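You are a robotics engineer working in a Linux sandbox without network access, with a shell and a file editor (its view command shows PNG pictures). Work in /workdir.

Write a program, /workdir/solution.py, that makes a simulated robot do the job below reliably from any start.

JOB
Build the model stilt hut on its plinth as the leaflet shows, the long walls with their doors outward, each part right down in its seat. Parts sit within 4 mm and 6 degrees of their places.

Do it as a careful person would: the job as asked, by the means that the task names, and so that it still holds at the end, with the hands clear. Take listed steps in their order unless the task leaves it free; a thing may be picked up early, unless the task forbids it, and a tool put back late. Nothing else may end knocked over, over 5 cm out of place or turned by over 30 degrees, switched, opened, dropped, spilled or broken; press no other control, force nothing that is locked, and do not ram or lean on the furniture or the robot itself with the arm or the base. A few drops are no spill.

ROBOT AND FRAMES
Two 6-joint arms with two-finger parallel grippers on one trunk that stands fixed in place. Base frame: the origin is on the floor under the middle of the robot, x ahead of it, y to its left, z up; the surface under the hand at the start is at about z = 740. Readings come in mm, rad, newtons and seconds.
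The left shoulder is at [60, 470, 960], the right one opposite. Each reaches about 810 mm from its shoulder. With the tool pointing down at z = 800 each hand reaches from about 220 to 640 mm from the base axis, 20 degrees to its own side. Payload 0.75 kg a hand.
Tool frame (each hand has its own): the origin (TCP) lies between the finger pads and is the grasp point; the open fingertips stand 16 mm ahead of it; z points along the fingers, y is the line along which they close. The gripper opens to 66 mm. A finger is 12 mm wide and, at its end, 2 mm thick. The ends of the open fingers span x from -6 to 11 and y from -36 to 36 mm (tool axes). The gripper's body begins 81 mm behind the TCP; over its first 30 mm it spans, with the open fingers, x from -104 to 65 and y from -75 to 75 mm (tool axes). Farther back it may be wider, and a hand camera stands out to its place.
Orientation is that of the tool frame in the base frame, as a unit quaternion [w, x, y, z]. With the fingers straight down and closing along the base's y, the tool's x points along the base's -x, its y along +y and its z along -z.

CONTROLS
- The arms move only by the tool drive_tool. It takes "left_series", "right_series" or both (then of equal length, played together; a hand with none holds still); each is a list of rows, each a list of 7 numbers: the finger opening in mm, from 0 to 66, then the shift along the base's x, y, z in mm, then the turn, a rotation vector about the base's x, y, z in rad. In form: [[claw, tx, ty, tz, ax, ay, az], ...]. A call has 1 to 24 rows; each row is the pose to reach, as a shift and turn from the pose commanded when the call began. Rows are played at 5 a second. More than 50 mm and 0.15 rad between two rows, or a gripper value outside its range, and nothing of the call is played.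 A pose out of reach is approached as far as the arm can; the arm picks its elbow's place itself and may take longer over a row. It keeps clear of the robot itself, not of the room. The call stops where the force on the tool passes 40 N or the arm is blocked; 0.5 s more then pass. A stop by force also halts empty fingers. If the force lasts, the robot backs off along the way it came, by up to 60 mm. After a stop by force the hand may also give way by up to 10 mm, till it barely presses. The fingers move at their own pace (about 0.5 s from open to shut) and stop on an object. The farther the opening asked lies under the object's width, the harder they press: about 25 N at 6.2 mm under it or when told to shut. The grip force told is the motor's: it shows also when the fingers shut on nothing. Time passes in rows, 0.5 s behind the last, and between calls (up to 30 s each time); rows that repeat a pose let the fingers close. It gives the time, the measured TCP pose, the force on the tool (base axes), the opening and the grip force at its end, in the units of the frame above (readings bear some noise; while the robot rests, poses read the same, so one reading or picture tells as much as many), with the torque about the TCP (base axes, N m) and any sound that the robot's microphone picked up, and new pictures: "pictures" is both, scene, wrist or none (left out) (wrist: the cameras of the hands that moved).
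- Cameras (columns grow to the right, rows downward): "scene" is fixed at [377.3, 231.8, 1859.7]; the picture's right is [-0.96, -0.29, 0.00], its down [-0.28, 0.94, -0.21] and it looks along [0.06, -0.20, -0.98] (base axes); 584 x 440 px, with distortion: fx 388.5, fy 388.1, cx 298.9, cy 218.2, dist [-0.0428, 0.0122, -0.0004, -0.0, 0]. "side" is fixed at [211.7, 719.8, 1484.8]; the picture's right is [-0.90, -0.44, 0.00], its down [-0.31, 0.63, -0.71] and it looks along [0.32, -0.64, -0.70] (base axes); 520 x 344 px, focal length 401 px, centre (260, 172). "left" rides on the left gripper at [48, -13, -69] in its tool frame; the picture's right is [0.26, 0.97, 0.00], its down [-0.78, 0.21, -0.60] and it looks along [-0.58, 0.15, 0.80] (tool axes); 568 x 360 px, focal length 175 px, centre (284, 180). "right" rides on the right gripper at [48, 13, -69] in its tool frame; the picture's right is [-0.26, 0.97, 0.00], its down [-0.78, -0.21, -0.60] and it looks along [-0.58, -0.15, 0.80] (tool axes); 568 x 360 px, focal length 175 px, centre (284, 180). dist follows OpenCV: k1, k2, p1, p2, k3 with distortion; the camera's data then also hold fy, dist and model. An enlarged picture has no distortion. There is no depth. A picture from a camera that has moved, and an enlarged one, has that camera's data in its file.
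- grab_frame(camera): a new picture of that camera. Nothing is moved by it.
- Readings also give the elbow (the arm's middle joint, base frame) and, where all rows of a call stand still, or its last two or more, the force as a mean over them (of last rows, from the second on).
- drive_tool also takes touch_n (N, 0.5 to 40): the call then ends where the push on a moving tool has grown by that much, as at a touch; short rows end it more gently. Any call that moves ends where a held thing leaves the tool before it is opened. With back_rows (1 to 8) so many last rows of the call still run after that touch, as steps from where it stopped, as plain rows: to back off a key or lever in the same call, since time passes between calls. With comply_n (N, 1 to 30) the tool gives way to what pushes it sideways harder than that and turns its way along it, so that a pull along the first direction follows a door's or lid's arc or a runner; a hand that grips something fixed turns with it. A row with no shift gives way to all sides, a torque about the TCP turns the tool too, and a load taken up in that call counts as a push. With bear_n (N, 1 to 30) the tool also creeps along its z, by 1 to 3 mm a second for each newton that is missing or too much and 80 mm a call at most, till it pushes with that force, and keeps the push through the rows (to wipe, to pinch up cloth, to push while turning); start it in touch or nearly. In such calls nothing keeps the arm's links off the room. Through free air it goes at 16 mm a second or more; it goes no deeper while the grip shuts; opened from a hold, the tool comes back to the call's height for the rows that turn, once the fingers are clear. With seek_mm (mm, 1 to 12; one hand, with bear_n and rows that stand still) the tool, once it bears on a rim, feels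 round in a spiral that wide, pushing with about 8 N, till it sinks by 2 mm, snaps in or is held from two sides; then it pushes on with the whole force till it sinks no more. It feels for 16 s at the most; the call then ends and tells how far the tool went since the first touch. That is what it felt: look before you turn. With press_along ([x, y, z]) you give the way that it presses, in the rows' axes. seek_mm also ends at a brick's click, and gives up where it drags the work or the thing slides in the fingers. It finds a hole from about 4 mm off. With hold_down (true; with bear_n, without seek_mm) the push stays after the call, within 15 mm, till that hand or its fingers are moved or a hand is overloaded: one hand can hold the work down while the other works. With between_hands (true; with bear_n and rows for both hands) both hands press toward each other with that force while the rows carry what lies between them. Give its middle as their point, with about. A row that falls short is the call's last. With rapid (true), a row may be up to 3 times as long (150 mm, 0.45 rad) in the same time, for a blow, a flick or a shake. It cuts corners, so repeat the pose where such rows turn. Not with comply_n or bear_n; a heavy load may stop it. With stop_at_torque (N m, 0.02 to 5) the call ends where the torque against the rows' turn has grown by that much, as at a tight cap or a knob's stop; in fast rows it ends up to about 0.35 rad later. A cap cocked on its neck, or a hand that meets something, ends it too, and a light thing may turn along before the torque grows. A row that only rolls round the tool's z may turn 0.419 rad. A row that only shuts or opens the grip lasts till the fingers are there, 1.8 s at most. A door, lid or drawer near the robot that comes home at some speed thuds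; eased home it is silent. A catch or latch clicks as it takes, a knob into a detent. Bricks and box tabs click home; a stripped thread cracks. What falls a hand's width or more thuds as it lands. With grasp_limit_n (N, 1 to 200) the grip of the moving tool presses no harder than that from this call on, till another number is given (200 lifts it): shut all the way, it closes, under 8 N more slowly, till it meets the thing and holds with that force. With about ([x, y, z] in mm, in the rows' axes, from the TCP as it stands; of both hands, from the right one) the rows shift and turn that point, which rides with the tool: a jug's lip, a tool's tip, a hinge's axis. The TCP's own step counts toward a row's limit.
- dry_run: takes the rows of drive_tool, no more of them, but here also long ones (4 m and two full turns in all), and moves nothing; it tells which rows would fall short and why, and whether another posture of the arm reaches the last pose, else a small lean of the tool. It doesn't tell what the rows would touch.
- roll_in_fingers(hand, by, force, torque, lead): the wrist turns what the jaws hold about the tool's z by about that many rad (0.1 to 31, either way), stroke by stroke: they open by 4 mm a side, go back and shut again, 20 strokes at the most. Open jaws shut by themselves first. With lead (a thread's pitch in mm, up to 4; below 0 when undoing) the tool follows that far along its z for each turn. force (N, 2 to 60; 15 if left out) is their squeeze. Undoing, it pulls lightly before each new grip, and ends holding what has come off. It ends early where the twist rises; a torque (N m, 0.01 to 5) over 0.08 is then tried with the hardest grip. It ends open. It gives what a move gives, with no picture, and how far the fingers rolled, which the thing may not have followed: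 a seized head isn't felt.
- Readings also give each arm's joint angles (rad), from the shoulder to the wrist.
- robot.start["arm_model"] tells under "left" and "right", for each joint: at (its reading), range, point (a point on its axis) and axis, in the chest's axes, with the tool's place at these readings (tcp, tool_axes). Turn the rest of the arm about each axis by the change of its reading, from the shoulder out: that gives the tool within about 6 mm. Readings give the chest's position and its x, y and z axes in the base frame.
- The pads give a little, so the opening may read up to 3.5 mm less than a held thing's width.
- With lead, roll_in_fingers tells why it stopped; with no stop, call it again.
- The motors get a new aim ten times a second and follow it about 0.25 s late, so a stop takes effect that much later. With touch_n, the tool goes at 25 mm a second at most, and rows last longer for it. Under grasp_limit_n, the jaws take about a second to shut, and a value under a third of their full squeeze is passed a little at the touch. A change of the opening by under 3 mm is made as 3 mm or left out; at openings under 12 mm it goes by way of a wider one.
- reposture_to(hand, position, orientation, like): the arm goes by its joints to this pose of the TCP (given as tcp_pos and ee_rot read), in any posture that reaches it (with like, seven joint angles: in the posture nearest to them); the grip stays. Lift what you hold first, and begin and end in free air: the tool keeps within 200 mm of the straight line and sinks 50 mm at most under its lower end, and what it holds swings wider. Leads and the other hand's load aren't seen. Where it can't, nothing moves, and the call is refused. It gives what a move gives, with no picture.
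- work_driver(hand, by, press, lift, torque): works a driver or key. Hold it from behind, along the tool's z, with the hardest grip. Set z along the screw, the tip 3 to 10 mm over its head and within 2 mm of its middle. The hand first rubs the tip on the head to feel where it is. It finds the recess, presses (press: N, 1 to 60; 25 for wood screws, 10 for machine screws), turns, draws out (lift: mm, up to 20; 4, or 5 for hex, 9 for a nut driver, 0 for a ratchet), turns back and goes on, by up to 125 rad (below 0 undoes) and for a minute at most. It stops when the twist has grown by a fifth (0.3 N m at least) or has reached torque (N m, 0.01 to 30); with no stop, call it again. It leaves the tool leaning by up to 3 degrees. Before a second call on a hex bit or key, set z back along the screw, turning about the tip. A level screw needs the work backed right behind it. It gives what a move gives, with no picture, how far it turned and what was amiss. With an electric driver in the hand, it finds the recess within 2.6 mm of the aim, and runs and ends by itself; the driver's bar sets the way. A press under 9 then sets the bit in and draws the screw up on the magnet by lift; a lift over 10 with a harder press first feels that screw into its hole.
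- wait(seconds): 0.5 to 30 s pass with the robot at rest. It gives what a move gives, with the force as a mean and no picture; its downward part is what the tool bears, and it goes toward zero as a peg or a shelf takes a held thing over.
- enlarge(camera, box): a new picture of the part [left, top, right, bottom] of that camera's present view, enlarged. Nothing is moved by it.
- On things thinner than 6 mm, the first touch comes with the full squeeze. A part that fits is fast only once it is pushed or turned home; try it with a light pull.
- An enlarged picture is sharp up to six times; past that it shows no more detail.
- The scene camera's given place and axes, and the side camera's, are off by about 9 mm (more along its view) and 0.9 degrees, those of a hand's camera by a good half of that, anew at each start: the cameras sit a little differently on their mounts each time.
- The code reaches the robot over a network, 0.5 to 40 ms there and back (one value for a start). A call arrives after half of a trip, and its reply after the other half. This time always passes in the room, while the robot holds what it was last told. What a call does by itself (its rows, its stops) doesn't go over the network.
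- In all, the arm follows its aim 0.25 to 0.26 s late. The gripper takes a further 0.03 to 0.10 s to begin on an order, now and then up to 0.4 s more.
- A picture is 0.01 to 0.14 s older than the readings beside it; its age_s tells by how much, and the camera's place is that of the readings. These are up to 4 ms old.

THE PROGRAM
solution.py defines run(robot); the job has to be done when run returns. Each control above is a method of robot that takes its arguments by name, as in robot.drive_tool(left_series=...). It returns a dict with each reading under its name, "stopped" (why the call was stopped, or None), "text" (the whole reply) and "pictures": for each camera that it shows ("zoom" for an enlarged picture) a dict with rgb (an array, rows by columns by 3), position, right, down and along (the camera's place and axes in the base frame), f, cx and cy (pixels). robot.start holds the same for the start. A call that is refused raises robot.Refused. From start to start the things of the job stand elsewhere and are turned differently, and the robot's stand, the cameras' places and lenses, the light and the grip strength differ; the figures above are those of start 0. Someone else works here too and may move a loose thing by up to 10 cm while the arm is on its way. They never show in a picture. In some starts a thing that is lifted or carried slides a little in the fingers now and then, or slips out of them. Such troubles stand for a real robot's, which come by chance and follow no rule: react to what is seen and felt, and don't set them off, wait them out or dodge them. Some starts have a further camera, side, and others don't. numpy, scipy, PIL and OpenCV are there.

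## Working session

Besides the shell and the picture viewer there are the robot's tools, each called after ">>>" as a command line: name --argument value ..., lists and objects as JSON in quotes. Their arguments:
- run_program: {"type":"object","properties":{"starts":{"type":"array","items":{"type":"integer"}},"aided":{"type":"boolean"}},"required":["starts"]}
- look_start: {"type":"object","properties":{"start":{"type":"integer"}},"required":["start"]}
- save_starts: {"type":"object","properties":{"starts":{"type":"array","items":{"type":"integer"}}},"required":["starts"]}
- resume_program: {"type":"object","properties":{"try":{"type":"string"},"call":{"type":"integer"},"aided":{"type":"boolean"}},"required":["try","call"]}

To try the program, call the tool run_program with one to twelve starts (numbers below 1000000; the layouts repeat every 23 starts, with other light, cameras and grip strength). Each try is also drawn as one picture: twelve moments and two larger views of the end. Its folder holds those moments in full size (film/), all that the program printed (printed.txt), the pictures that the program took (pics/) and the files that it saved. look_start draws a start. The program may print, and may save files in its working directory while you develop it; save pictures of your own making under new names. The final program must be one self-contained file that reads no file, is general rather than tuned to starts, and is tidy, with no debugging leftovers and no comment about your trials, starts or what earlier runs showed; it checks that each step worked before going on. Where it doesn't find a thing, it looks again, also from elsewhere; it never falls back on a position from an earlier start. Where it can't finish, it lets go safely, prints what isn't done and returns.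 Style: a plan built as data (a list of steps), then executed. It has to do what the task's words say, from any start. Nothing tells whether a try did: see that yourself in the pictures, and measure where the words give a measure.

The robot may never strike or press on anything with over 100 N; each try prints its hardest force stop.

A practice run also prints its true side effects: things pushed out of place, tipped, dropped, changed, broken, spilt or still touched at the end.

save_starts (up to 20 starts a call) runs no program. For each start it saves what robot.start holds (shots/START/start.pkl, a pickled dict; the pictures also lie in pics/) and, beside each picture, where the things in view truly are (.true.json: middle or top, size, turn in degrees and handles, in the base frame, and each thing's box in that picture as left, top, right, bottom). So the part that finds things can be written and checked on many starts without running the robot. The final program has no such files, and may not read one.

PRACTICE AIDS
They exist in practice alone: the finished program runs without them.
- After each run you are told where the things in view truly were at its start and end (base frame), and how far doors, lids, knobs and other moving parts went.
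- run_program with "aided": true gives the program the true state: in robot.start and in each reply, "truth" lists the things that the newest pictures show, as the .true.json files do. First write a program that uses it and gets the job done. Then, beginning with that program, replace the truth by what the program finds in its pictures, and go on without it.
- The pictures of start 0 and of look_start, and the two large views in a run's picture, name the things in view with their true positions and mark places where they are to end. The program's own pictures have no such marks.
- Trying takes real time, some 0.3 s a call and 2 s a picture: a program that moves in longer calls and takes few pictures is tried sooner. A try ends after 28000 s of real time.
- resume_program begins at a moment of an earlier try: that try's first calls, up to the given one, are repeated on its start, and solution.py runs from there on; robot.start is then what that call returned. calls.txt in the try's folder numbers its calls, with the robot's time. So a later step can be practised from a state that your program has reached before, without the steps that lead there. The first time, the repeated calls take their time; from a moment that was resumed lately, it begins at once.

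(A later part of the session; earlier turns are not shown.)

```bash
cd /workdir && cat dev/m3_kit.py dev/m4_vision.py
```

```text
from m2_solid import *
# ---------------------------------------------------------------- the kit (mm; each part stands on z = 0)

TABLE_Z = 740.0
PLINTH_TOP, SOCKET_DEPTH = 24.1, 18.0
HUT_X, HUT_Y = -4.5, 27.5
SPAN, HALF_BAY, RAIL_X = 42.1, 28.6, 79.3
STILT_TOP, BEAM_TOP, DECK_TOP, WALL_TOP, RIB_TOP = 66.0, 13.7, 7.7, 49.8, 46.0
FLAG_SOCKET = (-87.6, -80.8)
BOAT_PEGS, STAIR_PEGS = [(39.9, -70.6), (71.9, -70.6)], [(-24.6, -42.7), (-24.6, -70.8)]
STAIRS_AT = (-24.6, -62.8)
BOTH = (-1, 1)


def peg(x, y, foot, top):
    return turned(x, y, [(foot, 8.0), (top - 2.3, 8.0), (top, 5.3)], "peg")


def hole(x, y, z, diameter):
    return patch(circle(x, y, diameter), z + 0.02, "hole")


def plinth_solids():
    shore = [(110, 12.5), (83.2, -0.1), (57.2, -32.5), (13.45, -44.8), (-6, -73.2), (0.8, -102.5)]
    sockets = [(HUT_X + i * SPAN, HUT_Y + j * SPAN) for i in BOTH for j in BOTH] + [FLAG_SOCKET]
    return ([box(-110, 110, -102.5, 102.5, 0, PLINTH_TOP, "sand")]
            + [patch([(110, -102.5)] + bay, PLINTH_TOP, "water") for bay in (shore[:3], shore[2:])]
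            + [hole(x, y, PLINTH_TOP, 14.5) for x, y in sockets]
            + [peg(x, y, PLINTH_TOP, PLINTH_TOP + 7) for x, y in BOAT_PEGS + STAIR_PEGS])


def stilt_solids():
    return [turned(0, 0, [(0, 11.2), (2.3, 13.9), (STILT_TOP, 13.9)], "dark"), peg(0, 0, STILT_TOP, 77)]


def beam_solids():
    return ([box(-8.95, 8.95, -56.6, 56.6, 0, BEAM_TOP, "dark")] + [hole(0, s * SPAN, BEAM_TOP, 8.7) for s in BOTH]
            + [peg(0, s * HALF_BAY, BEAM_TOP, 29.4) for s in BOTH])


def deck_solids():
    return ([box(-88.2, 88.2, -28.15, 28.15, 0, DECK_TOP, "deck")] + [hole(s * SPAN, 0, DECK_TOP, 8.7) for s in BOTH]
            + [peg(s * RAIL_X, 0, DECK_TOP, 15.05) for s in BOTH])


def wall_solids():
    face = 7.05
    solids = [box(-53.9, 53.9, -face, face, 0, WALL_TOP, "wall"),
              panel(1, -face, -9.8, 9.8, 0.4, 39.4, "white"), panel(1, -face, -7.4, 7.4, 0.4, 36.9, "frame", 2)]
    for s in BOTH:
        solids += [peg(s * HALF_BAY, 0, WALL_TOP, 57.3),
                   box(s * 30.7, s * 34.4, face, 10.55, 0, RIB_TOP, "rib"),
                   box(s * 49.85, s * 53.3, face, 10.55, 0, RIB_TOP, "rib"),
                   panel(1, -face, s * 18.4, s * 45.5, 17.1, 37.8, "frame"),
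                   panel(1, -face, s * 24.7, s * 39.15, 17.1, 37.8, "white", 2),
                   panel(1, -face, s * 26.6, s * 37.25, 19.0, 35.9, "pane", 3)]
    return solids


def end_solids():
    return [box(-6.95, 6.95, -20.65, 20.65, 0, 49, "white")] + [panel(0, s * 6.95, -9, 9, 17.2, 37.3, "frame") for s in BOTH]


def railing_solids():
    posts = [box(-2.25, 2.25, y - 2.25, y + 2.25, 7.6, 24.1, "white") for y in (0, 17.1, -17.1, 40.3, -40.3, 52.4, -52.4)]
    return ([box(-8, 8, -55, 55, 0, 7.6, "white"), box(-5.85, 5.85, -55, 55, 24.1, 31.8, "white")]
            + [hole(0, s * HALF_BAY, 7.6, 8.7) for s in BOTH] + posts)


def roof_solids():
    gable = [(-47.2, 0), (47.2, 0), (47.2, 8.7), (6.8, 33.9), (-6.8, 33.9), (-47.2, 8.7)]
    return [Solid([[(s * 27.85, y, z) for y, z in gable] for s in BOTH], "red"), box(-27.6, 27.6, -6.8, 6.8, 33.9, 44.4, "red")]


def boat_solids():
    side = [(1, 0), (0.74, 0.68), (0.44, 1), (-0.44, 1), (-0.74, 0.68)]
    hull = [(s * 45.9 * a, s * 13 * b) for s in BOTH for a, b in side]
    return [Solid([ring(hull, 0), ring(hull, 14.1)], "blue", round_=True), box(-13.8, 13.8, -7.8, 7.8, 14.1, 23.2, "white")]


def stairs_solids():
    return [box(-15, 15, -30.2 + 8.66 * i, 30.2, 9.87 * i, 9.87 * (i + 1), "deck") for i in range(7)]


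def flag_solids():
    pennant = Solid([[(-3, s, 93.4), (-3, s, 109), (-29.9, s, 101.2)] for s in BOTH], "green")
    return [turned(0, 0, [(0, 11.2), (2.3, 13.8), (60.6, 13.8), (68.9, 6.6)], "white"), turned(0, 0, [(68.9, 6.6), (111.9, 6.6)], "white"), pennant]


def rack_solids():
    return [box(-110.25, 110.25, -22.05, 22.05, 0, 17.7, "rack")] + [hole(46 * i, 0, 17.7, 15.7) for i in range(-2, 3)]


def leaflet_solids():
    board = [(0, 2.5), (3, 0.5), (153, 259), (150, 261)]
    return [Solid([[(x, s * 212, z) for x, z in board] for s in BOTH], "paper")]


def table_solids():
    return [box(-300, 300, -600, 600, -25, 0, "table")]


SHAPES = {name: Shape(make()) for name, make in dict(
    plinth=plinth_solids, rack=rack_solids, stilt=stilt_solids, beam=beam_solids, deck=deck_solids, wall=wall_solids,
    end=end_solids, railing=railing_solids, roof=roof_solids, boat=boat_solids, stairs=stairs_solids,
    flag=flag_solids, leaflet=leaflet_solids, table=table_solids).items()}
TWOFOLD = {"rack", "stilt", "beam", "deck", "end", "railing", "roof", "boat"}
KIT = dict(deck=2, roof=2, beam=2, wall=2, stairs=1, boat=1, railing=2, end=2, flag=1, stilt=4)
RACK_FLOOR = 4.0
SIDES, ENDS, TOP = [(1, 0, 0), (-1, 0, 0)], [(0, 1, 0), (0, -1, 0)], [(0, 0, 1)]
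OTHER_FACES = dict(
    stilt=SIDES[:1], flag=[(math.cos(a * DEG), math.sin(a * DEG), 0) for a in (-101, -54, 0, 54, 101)], beam=SIDES + ENDS,
    deck=[(0, 0.3, 1)], wall=ENDS + SIDES, end=SIDES + ENDS + TOP, railing=SIDES + ENDS + TOP, boat=ENDS + TOP,
    roof=SIDES + [(0, 1, 1), (0, -1, 1)], stairs=SIDES + [(0, 1, 0), (0, -1, 1)])


def resting(shape, down):
    """The pose in which a shape rests on the table, on the firm face of its hull that looks most nearly this way."""
    normals, offsets = shape.hull[:, :3], shape.hull[:, 3]
    feet = shape.centre - normals * (normals @ shape.centre + offsets)[:, None]
    firm = shape.hull[(feet @ normals.T + offsets).max(1) < 0.01]
    face = firm[np.argmax(firm[:, :3] @ down)]
    return pose((0, 0, TABLE_Z - face[3]), Rotation.align_vectors([-UP], [face[:3]])[0].as_matrix())


STANDING = upright(0, 0, TABLE_Z)
RESTS = {kind: [STANDING] + [resting(SHAPES[kind], down) for down in faces] for kind, faces in OTHER_FACES.items()}


class Seat:
    """A part's place on the plinth, how deep it sinks into it, and the seats that guide it at points (x, y).

    On its way down the part passes gates: a height and the play along x and y there."""

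    def __init__(self, label, kind, x, y, z, depth, guides=(), yaw=0.0):
        self.label, self.kind, self.depth, self.guides = label, kind, depth, guides
        self.place, self.part, self.spare = upright(x, y, z, yaw), None, min(depth - 4.5, 38.0)
        self.tippy, self.push = kind == "railing", dict(railing=3.0, end=4.0).get(kind, 6.5)
        self.gates = [(depth, (9.0, 0.9)), (RIB_TOP, (0.8, 9.0))] if kind == "end" else [(depth, (1.4, 1.4))]
        self.top = max(s.corners[:, 2].max() for s in SHAPES[kind].solids if (s.corners[:, :2].min(0) * s.corners[:, :2].max(0) < 0).all())
        turns = 24 if kind == "stilt" else 2 if kind in TWOFOLD else 1
        self.variants = [self.place @ upright(0, 0, 0, 2 * math.pi * i / turns) for i in range(turns)]


def leaflet_stages():
    """The seats, grouped and ordered as the leaflet's steps."""
    across, along = {-1: "left", 1: "right"}, {-1: "front", 1: "back"}
    foot = PLINTH_TOP - SOCKET_DEPTH
    floor = foot + STILT_TOP + BEAM_TOP + DECK_TOP
    at = lambda x, y: (HUT_X + x, HUT_Y + y)
    stilts = {(i, j): Seat(f"{along[j]} {across[i]} stilt", "stilt", *at(i * SPAN, j * SPAN), foot, SOCKET_DEPTH)
              for i in BOTH for j in BOTH}
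    beams = {i: Seat(f"{across[i]} beam", "beam", *at(i * SPAN, 0), foot + STILT_TOP, 11.0,
                     [(stilts[i, j], at(i * SPAN, j * SPAN)) for j in BOTH]) for i in BOTH}
    on_beams = lambda j: [(beams[i], at(i * SPAN, j * HALF_BAY)) for i in BOTH]
    decks = {j: Seat(f"{along[j]} deck board", "deck", *at(0, j * HALF_BAY), floor - DECK_TOP, 15.7, on_beams(j)) for j in BOTH}
    walls = {j: Seat(f"{along[j]} long wall", "wall", *at(0, j * HALF_BAY), floor, 8.0, on_beams(j), (j + 1) * math.pi / 2)
             for j in BOTH}
    between = lambda guides, x: [(guides[j], at(x, j * HALF_BAY)) for j in BOTH]
    ends = [Seat(f"{across[i]} end wall", "end", *at(i * SPAN, 0), floor, WALL_TOP, between(walls, i * SPAN)) for i in BOTH]
    railings = [Seat(f"{across[i]} railing", "railing", *at(i * RAIL_X, 0), floor, 7.35, between(decks, i * RAIL_X)) for i in BOTH]
    roofs = [Seat(f"{across[i]} roof half", "roof", *at(i * HALF_BAY, 0), floor + WALL_TOP, 7.5, between(walls, i * HALF_BAY))
             for i in BOTH]
    yard = [Seat("boat", "boat", *np.mean(BOAT_PEGS, 0), PLINTH_TOP, 7.0), Seat("stairs", "stairs", *STAIRS_AT, PLINTH_TOP, 7.0)]
    flag = [Seat("flagpole", "flag", *FLAG_SOCKET, foot, SOCKET_DEPTH)]
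    return [list(stilts.values()), list(beams.values()), list(decks.values()), list(walls.values()), ends, railings, roofs, yard, flag]


CLEARING = Shape([box(-110, 110, -110, 110, 0, 50, "table", drawn=False)])
SWEPT = Shape([box(-120, 120, -113, 113, 0, 50, "table", drawn=False)])
HANDOVER = Body("handover", Shape([box(250, 420, -130, 130, 0, 50, "table", drawn=False)]), STANDING)
PLATFORM = Body("platform", Shape([box(-300, 195, -620, 620, 700, 838, "black", drawn=False)]), np.eye(4))


class Relief:
    """The height of all that stands on the table, on a grid of millimetres."""

    def __init__(self, bodies, low=(100, -760), size=(880, 1520)):
        self.low, self.grown = np.array(low), {0: np.full(size, TABLE_Z, np.float32)}
        for body in bodies:
            world = body.world
            for solid in body.shape.solids:
                if not solid.paint:
                    self.raise_by(solid, world)

    def raise_by(self, solid, world):
        corners, height = apply(world, solid.corners)[:, :2] - self.low, self.grown[0]
        first, last = (np.clip(np.rint(c), 0, height.shape).astype(int) for c in (corners.min(0), corners.max(0) + 1))
        x, y = np.meshgrid(*(np.arange(a, b, dtype=np.float32) + c for a, b, c in zip(first, last, self.low)), indexing="ij")
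        top, bottom = np.full(x.shape, np.inf), np.full(x.shape, -np.inf)
        for normal, offset in zip(solid.normals @ world[:3, :3].T, solid.offsets):
            level = (offset + normal @ world[:3, 3] - normal[0] * x - normal[1] * y) / math.copysign(max(abs(normal[2]), 1e-6), normal[2])
            top, bottom = (np.minimum(top, level), bottom) if math.copysign(1, normal[2]) > 0 else (top, np.maximum(bottom, level))
        cells = height[first[0]:last[0], first[1]:last[1]]
        cells[top >= bottom] = np.maximum(cells, top)[top >= bottom]

    def heights(self, points, margin):
        """The greatest height within a margin round each point."""
        pitch = 1 if margin < 9 else 4
        if margin not in self.grown:
            cells = cv2.dilate(self.grown[0], np.ones((pitch, pitch)))[pitch // 2::pitch, pitch // 2::pitch]
            self.grown[margin] = cv2.dilate(cells, cv2.getStructuringElement(cv2.MORPH_ELLIPSE, (2 * (margin // pitch) + 1,) * 2))
        height = self.grown[margin]
        x, y = (np.clip(((points[..., i] - self.low[i] + 0.5) / pitch).astype(np.int32), 0, height.shape[i] - 1) for i in (0, 1))
        return height[x, y]

    def lift(self, points, margin, over):
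        """By how much each cloud of points has to rise to keep a margin sideways and another one upward."""
        return (self.heights(points, margin) + over - points[..., 2]).max(-1)
from m2_solid import *
# ---------------------------------------------------------------- fitting shapes to pictures

DARK_LEVEL = 20.0
PALETTE = np.array(list(COLOURS.values()), float)


class Shot:
    """A picture without distortion and the frame of the camera that took it."""

    def __init__(self, picture, frame):
        self.frame, self.rgb = frame, picture["rgb"]
        self.f, self.centre = picture["f"], np.array([picture["cx"], picture["cy"]]) - 0.5
        self.size = np.array(self.rgb.shape[1::-1])
        self.slopes = {}

    def pixels(self, points):
        """Pixels of points given in the camera's own axes."""
        return self.centre + self.f * points[..., :2] / np.maximum(points[..., 2:], 1e-3)

    def project(self, points):
        return self.pixels(apply(inverse(self.frame.world), points))

    def rays(self, pixels):
        return np.c_[(pixels - self.centre) / self.f, np.ones(len(pixels))]

    def on_level(self, pixels, z):
        camera = self.frame.world
        rays = self.rays(np.atleast_2d(pixels)) @ camera[:3, :3].T
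        return camera[:3, 3] + rays * ((z - camera[2, 3]) / rays[:, 2])[:, None]

    def holds(self, pixels, margin=0.0):
        return ((pixels >= margin) & (pixels <= self.size - 1 - margin)).all(-1)

    def slope(self, blur):
        """The change of tone along the columns and along the rows, and the brightness."""
        if blur not in self.slopes:
            soft = cv2.GaussianBlur(self.rgb.astype(np.float32), (0, 0), blur) + DARK_LEVEL
            gain = (1.2 + 2.0 * blur) / 8
            self.slopes[blur] = [cv2.Sobel(soft, -1, dx, 1 - dx, scale=gain) / soft for dx in (1, 0)]
            self.slopes[blur].append(cv2.cvtColor(soft, cv2.COLOR_RGB2GRAY))
        return self.slopes[blur]


def look_up(image, pixels):
    grid = pixels.astype(np.float32)
    return cv2.remap(image, grid[..., 0], grid[..., 1], cv2.INTER_LINEAR, borderMode=cv2.BORDER_CONSTANT)


class Hits:
    """What the rays through some pixels meet first."""

    def __init__(self, shot, bodies, pixels):
        count, camera = len(pixels), shot.frame.world
        rays = shot.rays(pixels)
        heading = unit(rays)
        self.depth, self.normal = np.full(count, np.inf), np.zeros((count, 3))
        self.body, self.solid, self.material = (np.full(count, UNKNOWN) for _ in range(3))
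        self.round, self.drawn = np.zeros(count, bool), np.ones(count, bool)
        for b, body in enumerate(bodies):
            world = body.world
            eye = inverse(world) @ camera
            near = self.toward(heading @ eye[:3, :3].T, eye[:3, 3], body.shape)
            if not len(near):
                continue
            local = rays[near] @ eye[:3, :3].T
            local_heading = unit(local)
            for s, solid in enumerate(body.shape.solids):
                some = self.toward(local_heading, eye[:3, 3], solid)
                if not len(some):
                    continue
                rate = local[some] @ solid.normals.T
                at = (solid.offsets - solid.normals @ eye[:3, 3]) / np.where(abs(rate) < 1e-12, 1e-12, rate)
                entries = np.where(rate < 0, at, -np.inf)
                face, entry = entries.argmax(1), entries.max(1)
                hit = (entry > 0) & (entry < np.where(rate >= 0, at, np.inf).min(1)) & (entry < self.depth[near[some]])
                rows = near[some[hit]]
                self.depth[rows], self.body[rows], self.solid[rows] = entry[hit], b, s
                self.material[rows], self.round[rows], self.drawn[rows] = solid.material, solid.round, bool(solid.edges)
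                self.normal[rows] = solid.normals[face[hit]] @ world[:3, :3].T
        light = 0.63 + 0.37 * self.normal[:, 2]
        self.tone = np.log(PALETTE[self.material] * light[:, None] + DARK_LEVEL)

    @staticmethod
    def toward(heading, eye, thing):
        way = thing.middle - eye
        clear = way @ way - thing.radius ** 2
        return np.flatnonzero(heading @ way > math.sqrt(clear)) if clear > 0 else np.arange(len(heading))


class Outline:
    """Points on the visible edges of some bodies, with the change of tone expected across each."""

    def __init__(self, shot, bodies, others=(), spacing=4.0):
        self.shot, self.bodies = shot, list(bodies)
        camera = shot.frame.world
        columns = [self.sample(b, body, camera, spacing) for b, body in enumerate(self.bodies) if body.shape.drawn]
        body, solid, piece, along, local, seen, across = (np.concatenate(c) for c in zip(*columns))
        pixel, count = shot.pixels(seen), len(body)
        hits = Hits(shot, self.bodies + [o for o in others if o not in self.bodies],
                    np.vstack([pixel - 1.5 * across, pixel + 1.5 * across]))
        a, b = slice(0, count), slice(count, None)
        slack = 0.6 + 8 * seen[:, 2] / shot.f
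        own = [(hits.body[i] == body) & (hits.solid[i] == solid) for i in (a, b)]
        hidden = [~mine & (hits.depth[i] < seen[:, 2] - slack) for mine, i in zip(own, (a, b))]
        alike = hits.material[a] == hits.material[b]
        flush = ((hits.normal[a] * hits.normal[b]).sum(1) > 0.9) & alike
        keep = (own[0] | own[1]) & ~hidden[0] & ~hidden[1] & ~flush & hits.drawn[a] & hits.drawn[b]
        known = (hits.material[a] != UNKNOWN) & (hits.material[b] != UNKNOWN)
        change = hits.tone[b] - hits.tone[a]
        colour = np.log(PALETTE[hits.material[b]] / PALETTE[hits.material[a]])
        contrast = np.maximum(3 * np.linalg.norm(colour - colour.mean(1, keepdims=True), axis=1),
                              np.minimum(np.linalg.norm(change, axis=1), np.linalg.norm(colour, axis=1)))
        signed = known & ~alike & (contrast > 0.7)
        keep &= ~(known & (np.maximum(PALETTE[hits.material[a], 0], PALETTE[hits.material[b], 0]) < 80) & (hits.body[a] != hits.body[b]))
        self.body, self.piece, self.along, self.local = body[keep], piece[keep], along[keep], local[keep]
        self.seen, self.pixel, self.across = seen[keep], pixel[keep], across[keep]
        self.change, self.signed = change[keep], signed[keep]
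        self.weight = np.where(signed, 1.0, np.where(alike, 0.4, 0.6))[keep]

    def sample(self, index, body, camera, spacing):
        shape, shot = body.shape, self.shot
        view = inverse(camera) @ body.world
        way = inverse(view)[:3, 3] - shape.start
        left, right = (way * shape.left).sum(1) > 0, (way * shape.right).sum(1) > 0
        pieces = np.flatnonzero(np.where(shape.soft, left != right, left | right))
        first, last = apply(view, shape.start[pieces]), apply(view, shape.start[pieces] + shape.step[pieces])
        p, q = shot.pixels(first), shot.pixels(last)
        inside = (first[:, 2] > 8) & (last[:, 2] > 8) & (shot.holds(p) | shot.holds(q))
        pieces, run = pieces[inside], (q - p)[inside]
        length = np.linalg.norm(run, axis=1)
        ends = np.cumsum(length)
        marks = np.arange(spacing / 2, ends[-1] if len(ends) else 0, spacing)
        which = np.searchsorted(ends, marks)
        along = 1 - (ends[which] - marks) / length[which]
        piece = pieces[which]
        local = shape.start[piece] + along[:, None] * shape.step[piece]
        seen = apply(view, local)
        across = unit(run[which])[:, ::-1] * (1, -1)
        keep = shot.holds(shot.pixels(seen), 3)
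        return [c[keep] for c in (np.full(len(piece), index), shape.owner[piece], piece, along, local, seen, across)]

    def motion(self, free):
        """How each point moves in the picture with the twists of the free frames: points x 2 x twists."""
        camera, count = self.shot.frame.world, len(self.body)
        x, y, z = self.seen.T
        lens = self.shot.f / z[:, None, None] * np.stack([np.c_[np.ones(count), np.zeros(count), -x / z],
                                                          np.c_[np.zeros(count), np.ones(count), -y / z]], 1)
        out = np.zeros((count, 2, 6 * len(free)))
        for i, frame in enumerate(free):
            sign = np.array([int(b.rides_on(frame)) - int(self.shot.frame.rides_on(frame)) for b in self.bodies])
            rows = np.flatnonzero(sign[self.body])
            if len(rows):
                view = inverse(frame.world) @ camera
                shift = sign[self.body[rows], None, None] * lens[rows] @ view[:3, :3].T
                out[rows, :, 6 * i:6 * i + 3] = shift
                out[rows, :, 6 * i + 3:6 * i + 6] = np.cross(apply(view, self.seen[rows])[:, None], shift)
        return out

    def response(self, pixels, blur, rows=slice(None)):
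        """How much the picture at these pixels (points x tries x 2) looks like each point's edge."""
        by_column, by_row, _ = self.shot.slope(blur)
        across = self.across[rows, None].astype(np.float32)
        step = look_up(by_column, pixels), look_up(by_row, pixels)
        change = step[0] * across[..., :1] + step[1] * across[..., 1:]
        askew = step[0] * across[..., 1:] - step[1] * across[..., :1]
        size2 = np.einsum("ijk,ijk->ij", change, change) + 1e-9
        size = np.sqrt(size2) * (size2 / (size2 + np.einsum("ijk,ijk->ij", askew, askew))) ** 2
        stress = lambda c: c - 0.6 * c.mean(-1, keepdims=True)
        stressed = stress(change)
        match = np.einsum("ijk,ik->ij", stressed, unit(stress(self.change[rows])).astype(np.float32))
        match /= np.sqrt(np.einsum("ijk,ijk->ij", stressed, stressed)) + 1e-9
        return size * np.where(self.signed[rows, None], np.clip(0.35 + 0.75 * match, 0, 1) ** 2, 1.0)

    def find_edges(self, reach):
        """Notes the likeliest edges across each point, within reach pixels."""
        offsets = np.arange(-reach - 1, reach + 2, dtype=float)
        self.offset, self.strength = np.zeros((len(self.body), 3)), np.zeros((len(self.body), 3))
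        if not len(self.body):
            return
        pixels = self.pixel[:, None] + offsets[:, None] * self.across[:, None]
        relative = self.response(pixels, 0.9)
        step = relative * look_up(self.shot.slope(0.9)[2], pixels)
        before, at, after = step[:, :-2], step[:, 1:-1], step[:, 2:]
        peaks = np.where((at > before) & (at >= after), relative[:, 1:-1], 0)
        best = np.argsort(-peaks, axis=1)[:, :3]
        before, at, after, peaks = (np.take_along_axis(v, best, 1) for v in (before, at, after, peaks))
        between = 0.5 * (after - before) / (2 * at - before - after + 1e-9)
        self.offset = offsets[1:-1][best] + np.clip(between, -0.5, 0.5)
        self.strength = saturate(peaks) * np.sqrt(peaks / (peaks[:, :1] + 1e-9))


def saturate(response):
    return response ** 2 / (response ** 2 + 0.1 ** 2)


class Fit:
    """Moves the free frames (frame: covariance of its present pose) till the bodies' edges lie on the pictures'."""

    NOISE = 2.5

    def __init__(self, views, free, others=(), spacing=4.0):
        self.views, self.others, self.spacing = views, list(others), spacing
        self.free = list(free)
        self.origin = [f.local.copy() for f in self.free]
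        self.prior = np.zeros((6 * len(free),) * 2)
        for i, frame in enumerate(self.free):
            self.prior[6 * i:6 * i + 6, 6 * i:6 * i + 6] = np.linalg.inv(free[frame])
        self.information, self.outlines = self.prior, []

    def moved(self):
        return np.concatenate([twist_between(o, f.local) for o, f in zip(self.origin, self.free)] + [[]])

    def move(self, twists):
        for frame, twist in zip(self.free, twists.reshape(-1, 6)):
            frame.local = frame.local @ nudge(twist)

    def trace(self, spacing):
        outlines = [Outline(shot, bodies, self.others, spacing) for shot, bodies in self.views]
        return [o for o in outlines if len(o.body)]

    def search(self, blurs=(6.0, 3.0), tries=700, points=260):
        """Tries many poses drawn from the prior, drawing nearer to the best ones."""
        random = np.random.default_rng(0)
        outlines = self.trace(2 * self.spacing)
        total = sum(len(o.body) for o in outlines)
        if total < 10:
            return self
        rows = [np.flatnonzero(random.random(len(o.body)) < points * o.weight / (0.7 * total)) for o in outlines]
        sets = [(o, r, o.motion(self.free)[r]) for o, r in zip(outlines, rows) if len(r)]
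        root, moved = np.linalg.cholesky(np.linalg.inv(self.prior)), self.moved()
        mean, cover = np.linalg.solve(root, moved), np.eye(len(root))
        for blur in np.repeat(blurs, 3):
            draws = random.multivariate_normal(mean, cover, tries, method="cholesky")
            draws[0] = mean
            twists = draws @ root.T - moved
            score = -0.002 * points * np.square(draws).sum(1)
            for o, r, motion in sets:
                pixels = o.pixel[r, None] + (motion @ twists.T).transpose(0, 2, 1)
                response = o.response(pixels, float(blur), r)
                score += o.weight[r] @ (response / (response + 0.25))
            best = draws[np.argsort(-score)[:tries // 20]]
            mean, cover = best[:tries // 100].mean(0), 0.85 * np.cov(best.T) + 0.15 * cover
        self.move(root @ mean - moved)
        return self

    def settle(self, reaches=(10, 4)):
        """Pulls the edges onto the nearest like edges of the pictures, ever more choosily."""
        for reach in reaches:
            self.outlines = self.trace(self.spacing)
            if not self.outlines:
                break
            for o in self.outlines:
                o.find_edges(reach)
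            slope = np.vstack([np.einsum("ij,ijk->ik", o.across, o.motion(self.free)) for o in self.outlines])
            offset, strength, weight = (np.concatenate([getattr(o, a) for o in self.outlines])
                                        for a in ("offset", "strength", "weight"))
            moved, twists = self.moved(), np.zeros(slope.shape[1])
            for width in np.geomspace(max(reach / 2, 1.0), max(reach / 8, 0.9), 9):
                error = offset - (slope @ twists)[:, None]
                belief = strength * np.exp(-0.5 * (error / width) ** 2)
                belief *= (weight / (belief.sum(1) + 0.15) / self.NOISE ** 2)[:, None]
                self.information = self.prior + slope.T @ (slope * belief.sum(1)[:, None])
                twists = np.linalg.solve(self.information, slope.T @ (belief * offset).sum(1) - self.prior @ moved)
            self.move(twists)
            error = offset - (slope @ twists)[:, None]
            found = np.minimum(1, 1.25 * (strength * np.exp(-0.5 * (error / 1.3) ** 2)).max(1))
            for o, part in zip(self.outlines, np.split(found, np.cumsum([len(o.body) for o in self.outlines]))):
                o.found = part
        return self

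    def support(self, *bodies):
        """The share of these bodies' edges that the pictures show, and the number of points behind it."""
        found = total = 0.0
        for o in self.outlines:
            weight = o.weight ** 2 * np.array([b in bodies for b in o.bodies])[o.body]
            found, total = found + weight @ o.found, total + weight.sum()
        return found / (total + 1e-9), total

    def covariance(self, frame):
        i = 6 * self.free.index(frame)
        return np.linalg.inv(self.information)[i:i + 6, i:i + 6]

    def evidence(self, frame, floor):
        """The pose of a free frame and its covariance as the pictures alone give them, no surer than the floor."""
        i = 6 * self.free.index(frame)
        both, prior = np.linalg.inv(self.covariance(frame)), self.prior[i:i + 6, i:i + 6]
        covariance = np.linalg.inv(both - 0.999 * prior)
        return frame.local @ nudge(covariance @ prior @ self.moved()[i:i + 6] * 0.999), covariance + floor
```

```bash
cd /workdir && cat dev/m5_find.py dev/m6_arm.py
```

```text
from m3_kit import *
from m4_vision import *
# ---------------------------------------------------------------- finding things in a picture


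def camera_pose(picture):
    axes = np.array([picture["right"], picture["down"], picture["along"]]).T
    return pose(picture["position"], Rotation.from_matrix(axes).as_matrix())


def stitch(whole, tiles):
    """One large picture from enlarged parts of a view, all as bright as the whole view."""
    f = max(tile["f"] for tile in tiles)
    spans = [(np.array([[0, 0], t["rgb"].shape[1::-1]]) - (t["cx"], t["cy"])) * f / t["f"] for t in tiles]
    low, high = np.floor(np.min(spans, (0, 1))), np.ceil(np.max(spans, (0, 1)))
    size = tuple(int(n) for n in high - low)

    def lay(picture, layer):
        scale = f / picture["f"]
        shift = -low - 0.5 - scale * (np.array([picture["cx"], picture["cy"]]) - 0.5)
        return cv2.warpAffine(layer, np.c_[scale * np.eye(2), shift], size, flags=cv2.INTER_CUBIC)

    guide = lay(whole, whole["rgb"])
    rgb, best = guide.copy(), np.zeros(size[::-1], np.uint8)
    for tile in tiles:
        rows, columns = np.indices(tile["rgb"].shape[:2])
        depth = np.minimum(np.minimum(rows, rows[::-1]), np.minimum(columns, columns[:, ::-1]))
        laid, inner = lay(tile, tile["rgb"]), lay(tile, np.clip(depth - 2, 0, 255).astype(np.uint8))
        fair = (inner > 0) & (guide[..., 1] > 40)
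        gain = np.median(guide[fair][::7] / (laid[fair][::7] + 0.5), axis=0) if fair.any() else 1.0
        rgb[inner > best] = np.clip(laid[inner > best] * gain, 0, 255)
        best = np.maximum(best, inner)
    return dict(rgb=rgb, f=f, cx=-low[0], cy=-low[1])


def tint_of(colour):
    """Redness, blueness and brightness, as logarithms."""
    log = np.log(np.asarray(colour, np.float32) + DARK_LEVEL)
    return np.stack([log[..., 0] - log[..., 1], log[..., 2] - log[..., 1], log[..., 1]], -1)


def misfit(gap, width, shade, shine):
    """The squared size of a difference of tints, where so much shade and shine cost nothing."""
    too_far = np.maximum(0, np.maximum(gap[..., 2] - shine, -gap[..., 2] - shade))
    return (gap[..., 0] ** 2 + gap[..., 1] ** 2) / width ** 2 + (too_far / 0.06) ** 2


class Tints:
    """How much each pixel of a shot looks like each material, from -1 to 1, judged against the table's colour."""

    def __init__(self, shot, distance):
        self.shot, self.distance, self.maps = shot, distance, {}
        self.step = max(1, round(1.6 * shot.f / distance))
        tint = tint_of(cv2.resize(shot.rgb, None, fx=1 / self.step, fy=1 / self.step, interpolation=cv2.INTER_AREA))
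        spots = shot.project([(x, y, TABLE_Z) for x in range(320, 800, 10) for y in range(-520, 520, 10)])
        cells = self.cells(spots[shot.holds(spots, 4)], tint.shape)
        v, u = np.indices(tint.shape[:2], np.float32) / tint.shape[1] - 0.4
        terms = np.stack([np.ones_like(u), u, v, u * u, u * v, v * v], -1)
        samples, at, trend = tint[cells], terms[cells], np.zeros((6, 3))
        greyish = (abs(samples[:, :2] - tint_of(PALETTE[0])[:2]).max(1) < 0.13) & (samples[:, 2] > 4.3)
        level = np.median(samples[greyish], axis=0) if greyish.any() else tint_of(PALETTE[0])
        for width in (0.05, 0.035, 0.025, 0.02):
            weight = np.exp(-0.5 * np.square((samples - level - at @ trend) / (width, width, 4 * width)).sum(1))[:, None]
            trend = np.linalg.solve(at.T @ (weight * at) + 0.1 * np.eye(6), at.T @ (weight * (samples - level)))
        self.tint = tint - level - terms @ trend.astype(np.float32)
        self.unlike_table = misfit(self.tint, 0.025, 0.6, 0.05)
        self.open = np.ones(tint.shape[:2], np.float32)
        self.maps[MATERIALS.index("white")] = self.whiteness()

    def cells(self, pixels, shape):
        cells = np.rint((pixels + 0.5) / self.step - 0.5).astype(int)
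        return np.clip(cells[..., 1], 0, shape[0] - 1), np.clip(cells[..., 0], 0, shape[1] - 1)

    def whiteness(self):
        """White is brighter than the table or, in the shade, warmer than the table's shadows."""
        red, blue, bright = self.tint.transpose(2, 0, 1)
        apart = (red - blue + np.where(bright > 0, 0.6, 0.14) * bright - 0.04) / 0.035
        plain = np.minimum((0.3 - (red - blue) - 0.3 * np.maximum(bright, 0)) / 0.05, (0.12 - abs(red + blue + 0.02)) / 0.04)
        return np.clip(np.minimum(np.maximum(apart, -0.6), np.minimum(plain, (bright + 0.9) / 0.2)), -1, 1)

    def likeness(self, material):
        if material not in self.maps:
            own = tint_of(PALETTE[material]) - tint_of(PALETTE[0])
            unlike = misfit(self.tint - own, 0.05 + 0.2 * norm(own[:2]), 0.75, 0.2 if PALETTE[material, 1] > 100 else 0.4)
            self.maps[material] = np.clip(np.minimum(1.2 - unlike / 4, (self.unlike_table - unlike - 1) / 3), -1, 1)
        return self.maps[material]

    def cover(self, bodies, table):
        """Leaves out the pixels that these bodies account for, and trusts those off the table by half."""
        shown, eye = np.zeros(self.open.shape, np.uint8), inverse(self.shot.frame.world)
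        solids = [(apply(body.world, solid.corners), solid.material) for body in bodies for solid in body.shape.solids]
        for corners, material in sorted(solids, key=lambda item: item[0][:, 2].max()):
            corners = apply(eye, corners)
            if corners[:, 2].min() > 5:
                cells = np.rint((self.shot.pixels(corners) + 0.5) / self.step - 0.5).astype(np.int32)
                cv2.fillConvexPoly(shown, cv2.convexHull(cells), material)
        pixels = (np.indices(shown.shape)[::-1].reshape(2, -1).T + 0.5) * self.step - 0.5
        ground = apply(inverse(table.world), self.shot.on_level(pixels, TABLE_Z))
        self.open[:] = np.where((abs(ground) < table.shape.high + 5).all(1), 1, 0.5).reshape(shown.shape)
        for material in np.unique(shown[shown > 0]):
            there = shown == material
            zone = cv2.dilate(there.astype(np.uint8), np.ones((3, 3))) > 0
            usual = np.median(self.tint[there], axis=0)
            width = max(0.04, 2.5 * np.median(np.linalg.norm((self.tint[there] - usual)[:, :2], axis=1)))
            novel = np.clip(misfit(self.tint[zone] - usual, width, 0.8, 0.45) / 3 - 1, 0, 1)
            self.open[zone] = np.minimum(self.open[zone], novel * (MATERIALS[material] not in ("paper", "black")))

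    def read(self, materials, pixels):
        """Likeness at pixels (tries x points x 2) to the material of each point; 0 where nothing can be told."""
        rows, columns = self.cells(pixels, self.tint.shape)
        out = np.zeros(rows.shape, np.float32)
        for material in np.unique(materials):
            some = materials == material
            out[:, some] = self.likeness(material)[rows[:, some], columns[:, some]]
        return out * self.open[rows, columns] * self.shot.holds(pixels)

    def table_pose(self):
        """The pose of the table top, from the near side of the largest patch of its colour."""
        bare = cv2.morphologyEx((self.unlike_table < 3).astype(np.uint8), cv2.MORPH_OPEN, np.ones((3, 3)))
        _, labels, stats, _ = cv2.connectedComponentsWithStats(bare, connectivity=4)
        rows, columns = np.nonzero(labels == 1 + stats[1:, cv2.CC_STAT_AREA].argmax())
        points = self.shot.on_level((np.c_[columns, rows] + 0.5) * self.step - 0.5, TABLE_Z)
        yaw = (cv2.minAreaRect(points[:, :2].astype(np.float32))[2] * DEG + math.pi / 4) % (math.pi / 2) - math.pi / 4

        def rim(axis, outermost):
            flat = points @ rot_z(yaw)
            strips = flat[:, 1 - axis] // 40
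            return np.array([strip[outermost(strip[:, axis])] for strip in (flat[strips == s] for s in np.unique(strips))])

        near = rim(0, np.argmin)
        runs = near[len(near) // 3:] - near[:-(len(near) // 3)]
        yaw -= np.median(np.arctan2(runs[:, 0], runs[:, 1]))
        middle = np.mean([np.median(rim(1, outermost)[:, 1]) for outermost in (np.argmin, np.argmax)])
        return upright(0, 0, TABLE_Z, yaw) @ pose((np.median(rim(0, np.argmin)[:, 0]) + SHAPES["table"].high[0], middle, 0))


class Stamp:
    """The pixels that a body covers in a shot and those just round it, with their materials."""

    def __init__(self, shot, body, others=(), count=500):
        self.anchor = shot.project(apply(body.world, body.shape.core))
        corners = shot.project(apply(body.world, body.shape.corners))
        low, high = corners.min(0), corners.max(0)
        pitch = math.sqrt(cv2.contourArea(cv2.convexHull(corners.astype(np.float32))) / count * 2.5) + 1e-3
        pitch = max(pitch, (high - low).max() / 60)
        grid = np.stack(np.meshgrid(*(np.arange(a - 2.2 * pitch, b + 2.2 * pitch, pitch) for a, b in zip(low, high))), -1)
        pixels = grid.reshape(-1, 2)
        alone = Hits(shot, [body], pixels)
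        hits = Hits(shot, [body] + [o for o in others if o is not body], pixels) if others else alone
        inside = (hits.body == 0) & (shot.holds(pixels) if others else True)
        self.in_view = inside.sum() / ((alone.body == 0).sum() + 1e-9)
        self.materials = hits.material[inside]
        counts = np.bincount(self.materials, minlength=1)
        self.main, self.weights = counts.argmax(), 1 / np.sqrt(counts[self.materials] + 0.1 * counts.max())
        round_it = cv2.dilate(inside.reshape(grid.shape[:2]).astype(np.uint8), np.ones((3, 3))).ravel() > 0
        self.inner, self.outer = pixels[inside] - self.anchor, pixels[round_it & (hits.material <= 0)] - self.anchor

    def scores(self, tints, anchors):
        """How well the colours fit with the body's middle at these pixels."""
        inner = tints.read(self.materials, anchors[:, None] + self.inner)
        outer = tints.read(np.full(len(self.outer), self.main), anchors[:, None] + self.outer)
        return inner @ self.weights / (self.weights.sum() + 1e-9) - np.maximum(outer, 0).sum(1) / (len(self.outer) + 1e-9)


def likely_poses(tints, kind, rests, spots, count):
    """The poses whose colours fit best, of a thing in any of these resting poses over any of these points."""
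    shot, shape, found = tints.shot, SHAPES[kind], []
    promise = cv2.dilate(cv2.blur(tints.likeness(shape.solids[0].material) * tints.open, (3, 3)), np.ones((11, 11)))
    for rest in rests:
        middle = apply(rest, shape.core)
        points = spots + (0, 0, middle[2] - TABLE_Z)
        anchors = shot.project(points)
        hopeful = (promise[tints.cells(anchors, promise.shape)] > 0.4) & shot.holds(anchors)
        points, anchors = points[hopeful], anchors[hopeful]
        blocks = np.unique(points // (tints.distance / 8.5), axis=0, return_inverse=True)[1].ravel()
        turns = int(np.clip(1.25 * np.linalg.norm((apply(rest, shape.corners) - middle)[:, :2], axis=1).max(), 16, 48)) // 4 * 4
        needed = turns // 2 if kind in TWOFOLD and rest[2, 2] > 0.99 else turns
        for block, turn in itertools.product(np.unique(blocks), range(needed)):
            rows = np.flatnonzero(blocks == block)
            centred = upright(0, 0, 0, 2 * math.pi * turn / turns) @ shifted(rest, -middle)
            stamp = Stamp(shot, Body(kind, shape, shifted(centred, points[rows].mean(0))), count=250)
            scores = stamp.scores(tints, anchors[rows])
            found += [(scores[i], shifted(centred, points[rows[i]])) for i in np.argsort(-scores)[:12] if scores[i] > 0.1]
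    found.sort(key=lambda item: -item[0])
    kept = []
    for score, place in found:
        rivals = [other for other in kept if norm(apply(other, shape.core) - apply(place, shape.core)) < 0.4 * shape.radius]
        if len(rivals) < 4 and all(norm(other[:3, :3] - place[:3, :3]) > 0.7 for other in rivals):
            kept.append(place)
            if len(kept) == count:
                break
    return kept
from m5_find import *
# ---------------------------------------------------------------- one arm

UPPER_ARM, FOREARM, HAND_LENGTH = np.array([59.4, 0, 300]), 300.1, 199.9
LOWEST = np.array([-3.05, -1.815, 0.46, -3.05, -1.83, -3.05])
HIGHEST = np.array([3.05, 1.22, 3.1, 3.05, 2.2, 3.05])
WIDEST = 66.0
STIFFNESS = 1000 * np.array([43.0, 265, 227, 10, 37, 10.4])


def finger_shape(side):
    mirrored = lambda outline, z: [(x, side * y, z) for x, y in outline]
    tip = mirrored(rectangle(-2.6, 7.3, 0.2, 1.75), 16)
    root = [(-16.1, 3.8), (15.9, 2.0), (15.5, 19.2), (-13.3, 19.2)]
    behind = [mirrored(rectangle(-18, 18, 0, 22), -22), mirrored(rectangle(-26, 26, 0, 42), -81)]
    return Shape([Solid([tip, mirrored(root, -24)], "black", round_=True), Solid(behind, "black", drawn=False)])


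class Kinematics:
    """Joint angles to tool poses and back, in the frame of the shoulder."""

    def __init__(self, side):
        self.sign = -side

    def links(self, q):
        s = self.sign
        upper = rot_z(s * q[0]) @ rot_y(q[1])
        fore = upper @ rot_y(q[2])
        wrist = fore @ rot_z(s * q[3])
        tool = wrist @ rot_y(q[4]) @ rot_z(s * q[5])
        elbow = upper @ UPPER_ARM
        centre = elbow + FOREARM * fore[:, 2]
        axes = np.array([s * UP, upper[:, 1], upper[:, 1], s * fore[:, 2], wrist[:, 1], s * tool[:, 2]])
        return pose(centre + HAND_LENGTH * tool[:, 2], tool), axes, np.array([0 * UP, 0 * UP, elbow, centre, centre, centre])

    def forward(self, q):
        return self.links(q)[0]

    def jacobian(self, q):
        tool, axes, pivots = self.links(q)
        return np.vstack([np.cross(axes, tool[:3, 3] - pivots).T, axes.T])

    def backward(self, tools):
        """Joint angles for tool poses (... x 4 x 4); out of reach, the elbow's lies under its range."""
        centre = tools[..., :3, 3] - HAND_LENGTH * tools[..., :3, 2]
        upper, crook = norm(UPPER_ARM), math.atan2(UPPER_ARM[0], UPPER_ARM[2])
        cosine = (np.square(centre).sum(-1) - upper ** 2 - FOREARM ** 2) / (2 * upper * FOREARM)
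        bend = np.arccos(np.clip(cosine, -1, 1))
        swing = np.arctan2(centre[..., 1], centre[..., 0])
        lift = (np.arctan2(np.hypot(centre[..., 0], centre[..., 1]), centre[..., 2])
                - np.arctan2(FOREARM * np.sin(bend), upper + FOREARM * np.cos(bend)) - crook)
        c, s, pitch = np.cos(swing), np.sin(swing), lift + bend + crook
        fore = np.stack([np.stack([c * np.cos(pitch), s * np.cos(pitch), -np.sin(pitch)], -1), np.stack([-s, c, 0 * c], -1),
                         np.stack([c * np.sin(pitch), s * np.sin(pitch), np.cos(pitch)], -1)], -2)
        w = fore @ tools[..., :3, :3]
        return np.stack([self.sign * swing, lift, bend + crook, self.sign * np.arctan2(w[..., 1, 2], w[..., 0, 2]),
                         np.arccos(np.clip(w[..., 2, 2], -1, 1)), self.sign * np.arctan2(w[..., 2, 1], -w[..., 2, 0])], -1)


class Calibration:
    """The true joint zeros, shoulder pose and camera mount, fitted to where the hand camera saw itself."""

    SPREAD = np.r_[[0.008] * 3, [0.03] * 3, 14, 14, 1.5, 0.005, 0.005, 0.009, [5.0] * 3, [0.007] * 3]

    def __init__(self, kinematics, shoulder, mount):
        self.kinematics, self.given_shoulder, self.given_mount = kinematics, shoulder, mount
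        self.sightings, self.covariance = [], np.diag(self.SPREAD ** 2)
        self.adopt(np.zeros(18))

    def adopt(self, errors):
        self.errors, self.zero = errors, errors[:6]
        self.shoulder, self.mount = self.given_shoulder @ nudge(errors[6:12]), self.given_mount @ nudge(errors[12:])

    def tool(self, q):
        return self.shoulder @ self.kinematics.forward(q + self.zero)

    def joints(self, tools):
        return self.kinematics.backward(inverse(self.shoulder) @ tools) - self.zero

    def camera(self, q):
        """The camera's pose and how its twist depends on the errors; for q None, its pose on the tool."""
        if q is None:
            return self.mount, np.eye(18)[12:]
        tool, axes, pivots = self.kinematics.links(q + self.zero)
        camera = tool @ self.mount
        turning = lambda axes, pivots: np.c_[np.cross(axes, camera[:3, 3] - pivots) @ camera[:3, :3], axes @ camera[:3, :3]]
        slope = np.vstack([turning(axes, pivots), np.c_[camera[:3, :3], np.zeros((3, 3))], turning(np.eye(3), 0), np.eye(6)])
        return self.shoulder @ camera, slope.T

    def doubt(self, q):
        slope = self.camera(q)[1]
        return slope @ self.covariance @ slope.T

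    def learn(self, q, seen, covariance):
        self.sightings = self.sightings[:8] + self.sightings[8:][-40:] + [(q, seen, np.linalg.inv(covariance))]
        for rounds in range(3):
            information = np.diag(self.SPREAD ** -2.0)
            pull = -information @ self.errors
            for q, seen, weight in self.sightings:
                camera, slope = self.camera(q)
                miss = twist_between(camera, seen)
                weight = weight / (1 + miss @ weight @ miss / 20 * (rounds > 0))
                information, pull = information + slope.T @ weight @ slope, pull + slope.T @ weight @ miss
            self.covariance = np.linalg.inv(information)
            self.adopt(self.errors + self.covariance @ pull)


class Slack:
    """How far each joint's command has to lead it, either way, before it moves: six middles and six half widths."""

    JERK = np.array([0.0018, 0.0013, 0.0018, 0.0016, 0.0014, 0.0018])

    def __init__(self):
        self.state = np.array([0, -0.015, -0.005, 0, -0.002, 0, 0.003, 0.012, 0.007, 0.003, 0.004, 0.003])
        self.covariance = np.diag([0.006 ** 2] * 6 + [0.003 ** 2] * 6)

    def lead(self, ways):
        return self.state[:6] + ways * np.maximum(self.state[6:], 0.001)

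    def leads(self, ways, present):
        """The leads that move joints these ways; the others keep their present ones, short of moving."""
        return np.where(ways, self.lead(ways), np.clip(present, self.lead(-0.85), self.lead(0.85)))

    def loosen(self, jacobian, change):
        """Grows the doubt with a change of the commands: loads vary, and the point that the motors aim at wanders."""
        aim, turn = np.linalg.inv(jacobian)[:, :3], norm(change[:5])
        self.covariance[:6, :6] += aim @ aim.T * min(0.045 * norm(jacobian[:3] @ change), 2.0)
        self.covariance += np.diag([0.0003 ** 2 + (0.005 * turn) ** 2] * 6 + [0.0001 ** 2 + (0.0015 * turn) ** 2] * 6)

    def learn(self, ways, lag, moved):
        """Takes in by how much the joints lagged behind their commands at the end of a move."""
        went = abs(moved) > 0.0013
        ways = np.where(went, np.sign(moved), ways)
        for j in sorted(np.flatnonzero(ways), key=lambda j: not went[j]):
            row = np.eye(12)[j] + ways[j] * np.eye(12)[6 + j]
            miss = lag[j] - row @ self.state
            if went[j] or miss * ways[j] > 0:
                gain = self.covariance @ row / (row @ self.covariance @ row + self.JERK[j] ** 2)
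                self.state += gain * miss
                self.covariance -= went[j] * np.outer(gain, row @ self.covariance)


class Arm:
    def __init__(self, robot, name):
        self.robot, self.name, self.side = robot, name, 1 if name == "left" else -1
        self.kinematics, self.slack = Kinematics(self.side), Slack()
        self.shoulder = pose((60, 470 * self.side, 960))
        self.command, self.opening = self.read_pose(robot.start), WIDEST
        mount = inverse(self.command) @ camera_pose(robot.start["pictures"][name])
        self.truth = Calibration(self.kinematics, self.shoulder, mount)
        self.hand, self.bias = Frame(np.eye(4)), np.eye(4)
        self.camera = Frame(mount, self.hand)
        self.fingers = [Body("finger", finger_shape(s), np.eye(4), self.hand) for s in BOTH]
        self.read(robot.start)

    def read_pose(self, reply):
        w, x, y, z = reply[self.name + "_ee_rot"]
        return pose(reply[self.name + "_tcp_pos"], Rotation.from_quat([x, y, z, w]).as_matrix())

    def read(self, reply):
        """Takes the joint angles from a reply, refined by the finer reading of the tool's place."""
        q = np.delete(reply[self.name + "_joint angles"], 2)
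        miss = gap_between(self.shoulder @ self.kinematics.forward(q), self.read_pose(reply))
        weight = 1 / np.array([0.1] * 3 + [0.0013] * 3)
        slope = self.kinematics.jacobian(q) * weight[:, None]
        self.q = q + np.linalg.solve(slope.T @ slope + np.eye(6) / 0.0007 ** 2, slope.T @ (miss * weight))
        self.width, self.reply = reply[self.name + "_grip_width"], reply
        self.update()

    def update(self):
        self.hand.local, self.camera.local = self.truth.tool(self.q) @ self.bias, self.truth.mount
        for side, finger in zip(BOTH, self.fingers):
            finger.local = pose((0, side * self.width / 2, 0))

    def joints(self, tools):
        return self.truth.joints(tools @ inverse(self.bias))

    @property
    def commanded(self):
        return self.kinematics.backward(inverse(self.shoulder) @ self.command)

    def send(self, commands, **options):
        """Plays joint commands as rows, with more rows between those that lie too far apart."""
        tools, last = [], self.commanded
        self.slack.loosen(self.kinematics.jacobian(commands[-1]), commands[-1] - last)
        for q in commands:
            gap = gap_between(self.kinematics.forward(last), self.kinematics.forward(q))
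            count = math.ceil(max(norm(gap[:3]) / 44, norm(gap[3:]) / 0.13, 0.1))
            tools += [self.shoulder @ self.kinematics.forward(step) for step in np.linspace(last, q, count + 1)[1:]]
            last = q
        while tools:
            batch, tools = tools[:24], tools[24:]
            rows = [[float(self.opening), *map(float, gap_between(self.command, tool))] for tool in batch]
            reply = self.robot.drive_tool(**{self.name + "_series": rows}, **options)
            self.read(reply)
            self.command = batch[-1]
            if reply["stopped"]:
                self.command = self.read_pose(reply)
                return reply["stopped"]
        return None

    def follow(self, path, learn=True, hold=0):
        """Moves through joint angles, each joint's command leading it by its slack."""
        start, at, ways, present, commands = self.q, self.q, np.zeros(6), self.commanded - self.q, []
        for q in path:
            moving = abs(q - at) > 0.0007
            ways, at = np.where(moving, np.sign(q - at), ways), np.where(moving, q, at)
            commands.append(q + self.slack.leads(ways, present))
        stopped = self.send(commands + [commands[-1]] * hold)
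        if learn and not stopped:
            self.slack.learn(ways, commands[-1] - self.q, self.q - start if len(path) < 5 else ways)
        return stopped

    def creep(self, goal, point, care, learn=True):
        """One short step toward a pose, by only those joints whose jerk costs less than it gains; care weighs the misses."""
        now, slope = self.hand.world, self.kinematics.jacobian(self.q + self.truth.zero)
        slope[:3] += np.cross(slope[3:].T, now[:3, :3] @ point).T
        miss = np.r_[apply(goal, point) - apply(now, point), gap_between(now, goal)[3:]] * care
        slope, present, options = slope * care[:, None], self.commanded - self.q, []
        for used in itertools.product((0, 1), repeat=6):
            step = np.linalg.lstsq(slope * used, miss, rcond=None)[0] * used
            crossing = self.slack.leads(np.sign(step), present) - present
            jerks = used * (np.square(self.slack.JERK) + np.square(0.2 * crossing))
            options.append((np.square(miss - slope @ step).sum() + np.square(slope).sum(0) @ jerks, step))
        step = min(options, key=lambda option: option[0])[1]
        return self.follow([self.q + step], learn) if step.any() else None

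    def repost(self, q):
        """Goes to a posture by the robot's own means, after which the commanded pose is known exactly."""
        tool = self.shoulder @ self.kinematics.forward(q)
        x, y, z, w = Rotation.from_matrix(tool[:3, :3]).as_quat()
        self.read(self.robot.reposture_to(hand=self.name, position=tool[:3, 3].tolist(), orientation=[w, x, y, z],
                                          like=np.insert(q, 2, 0).tolist()))
        self.command = tool
```

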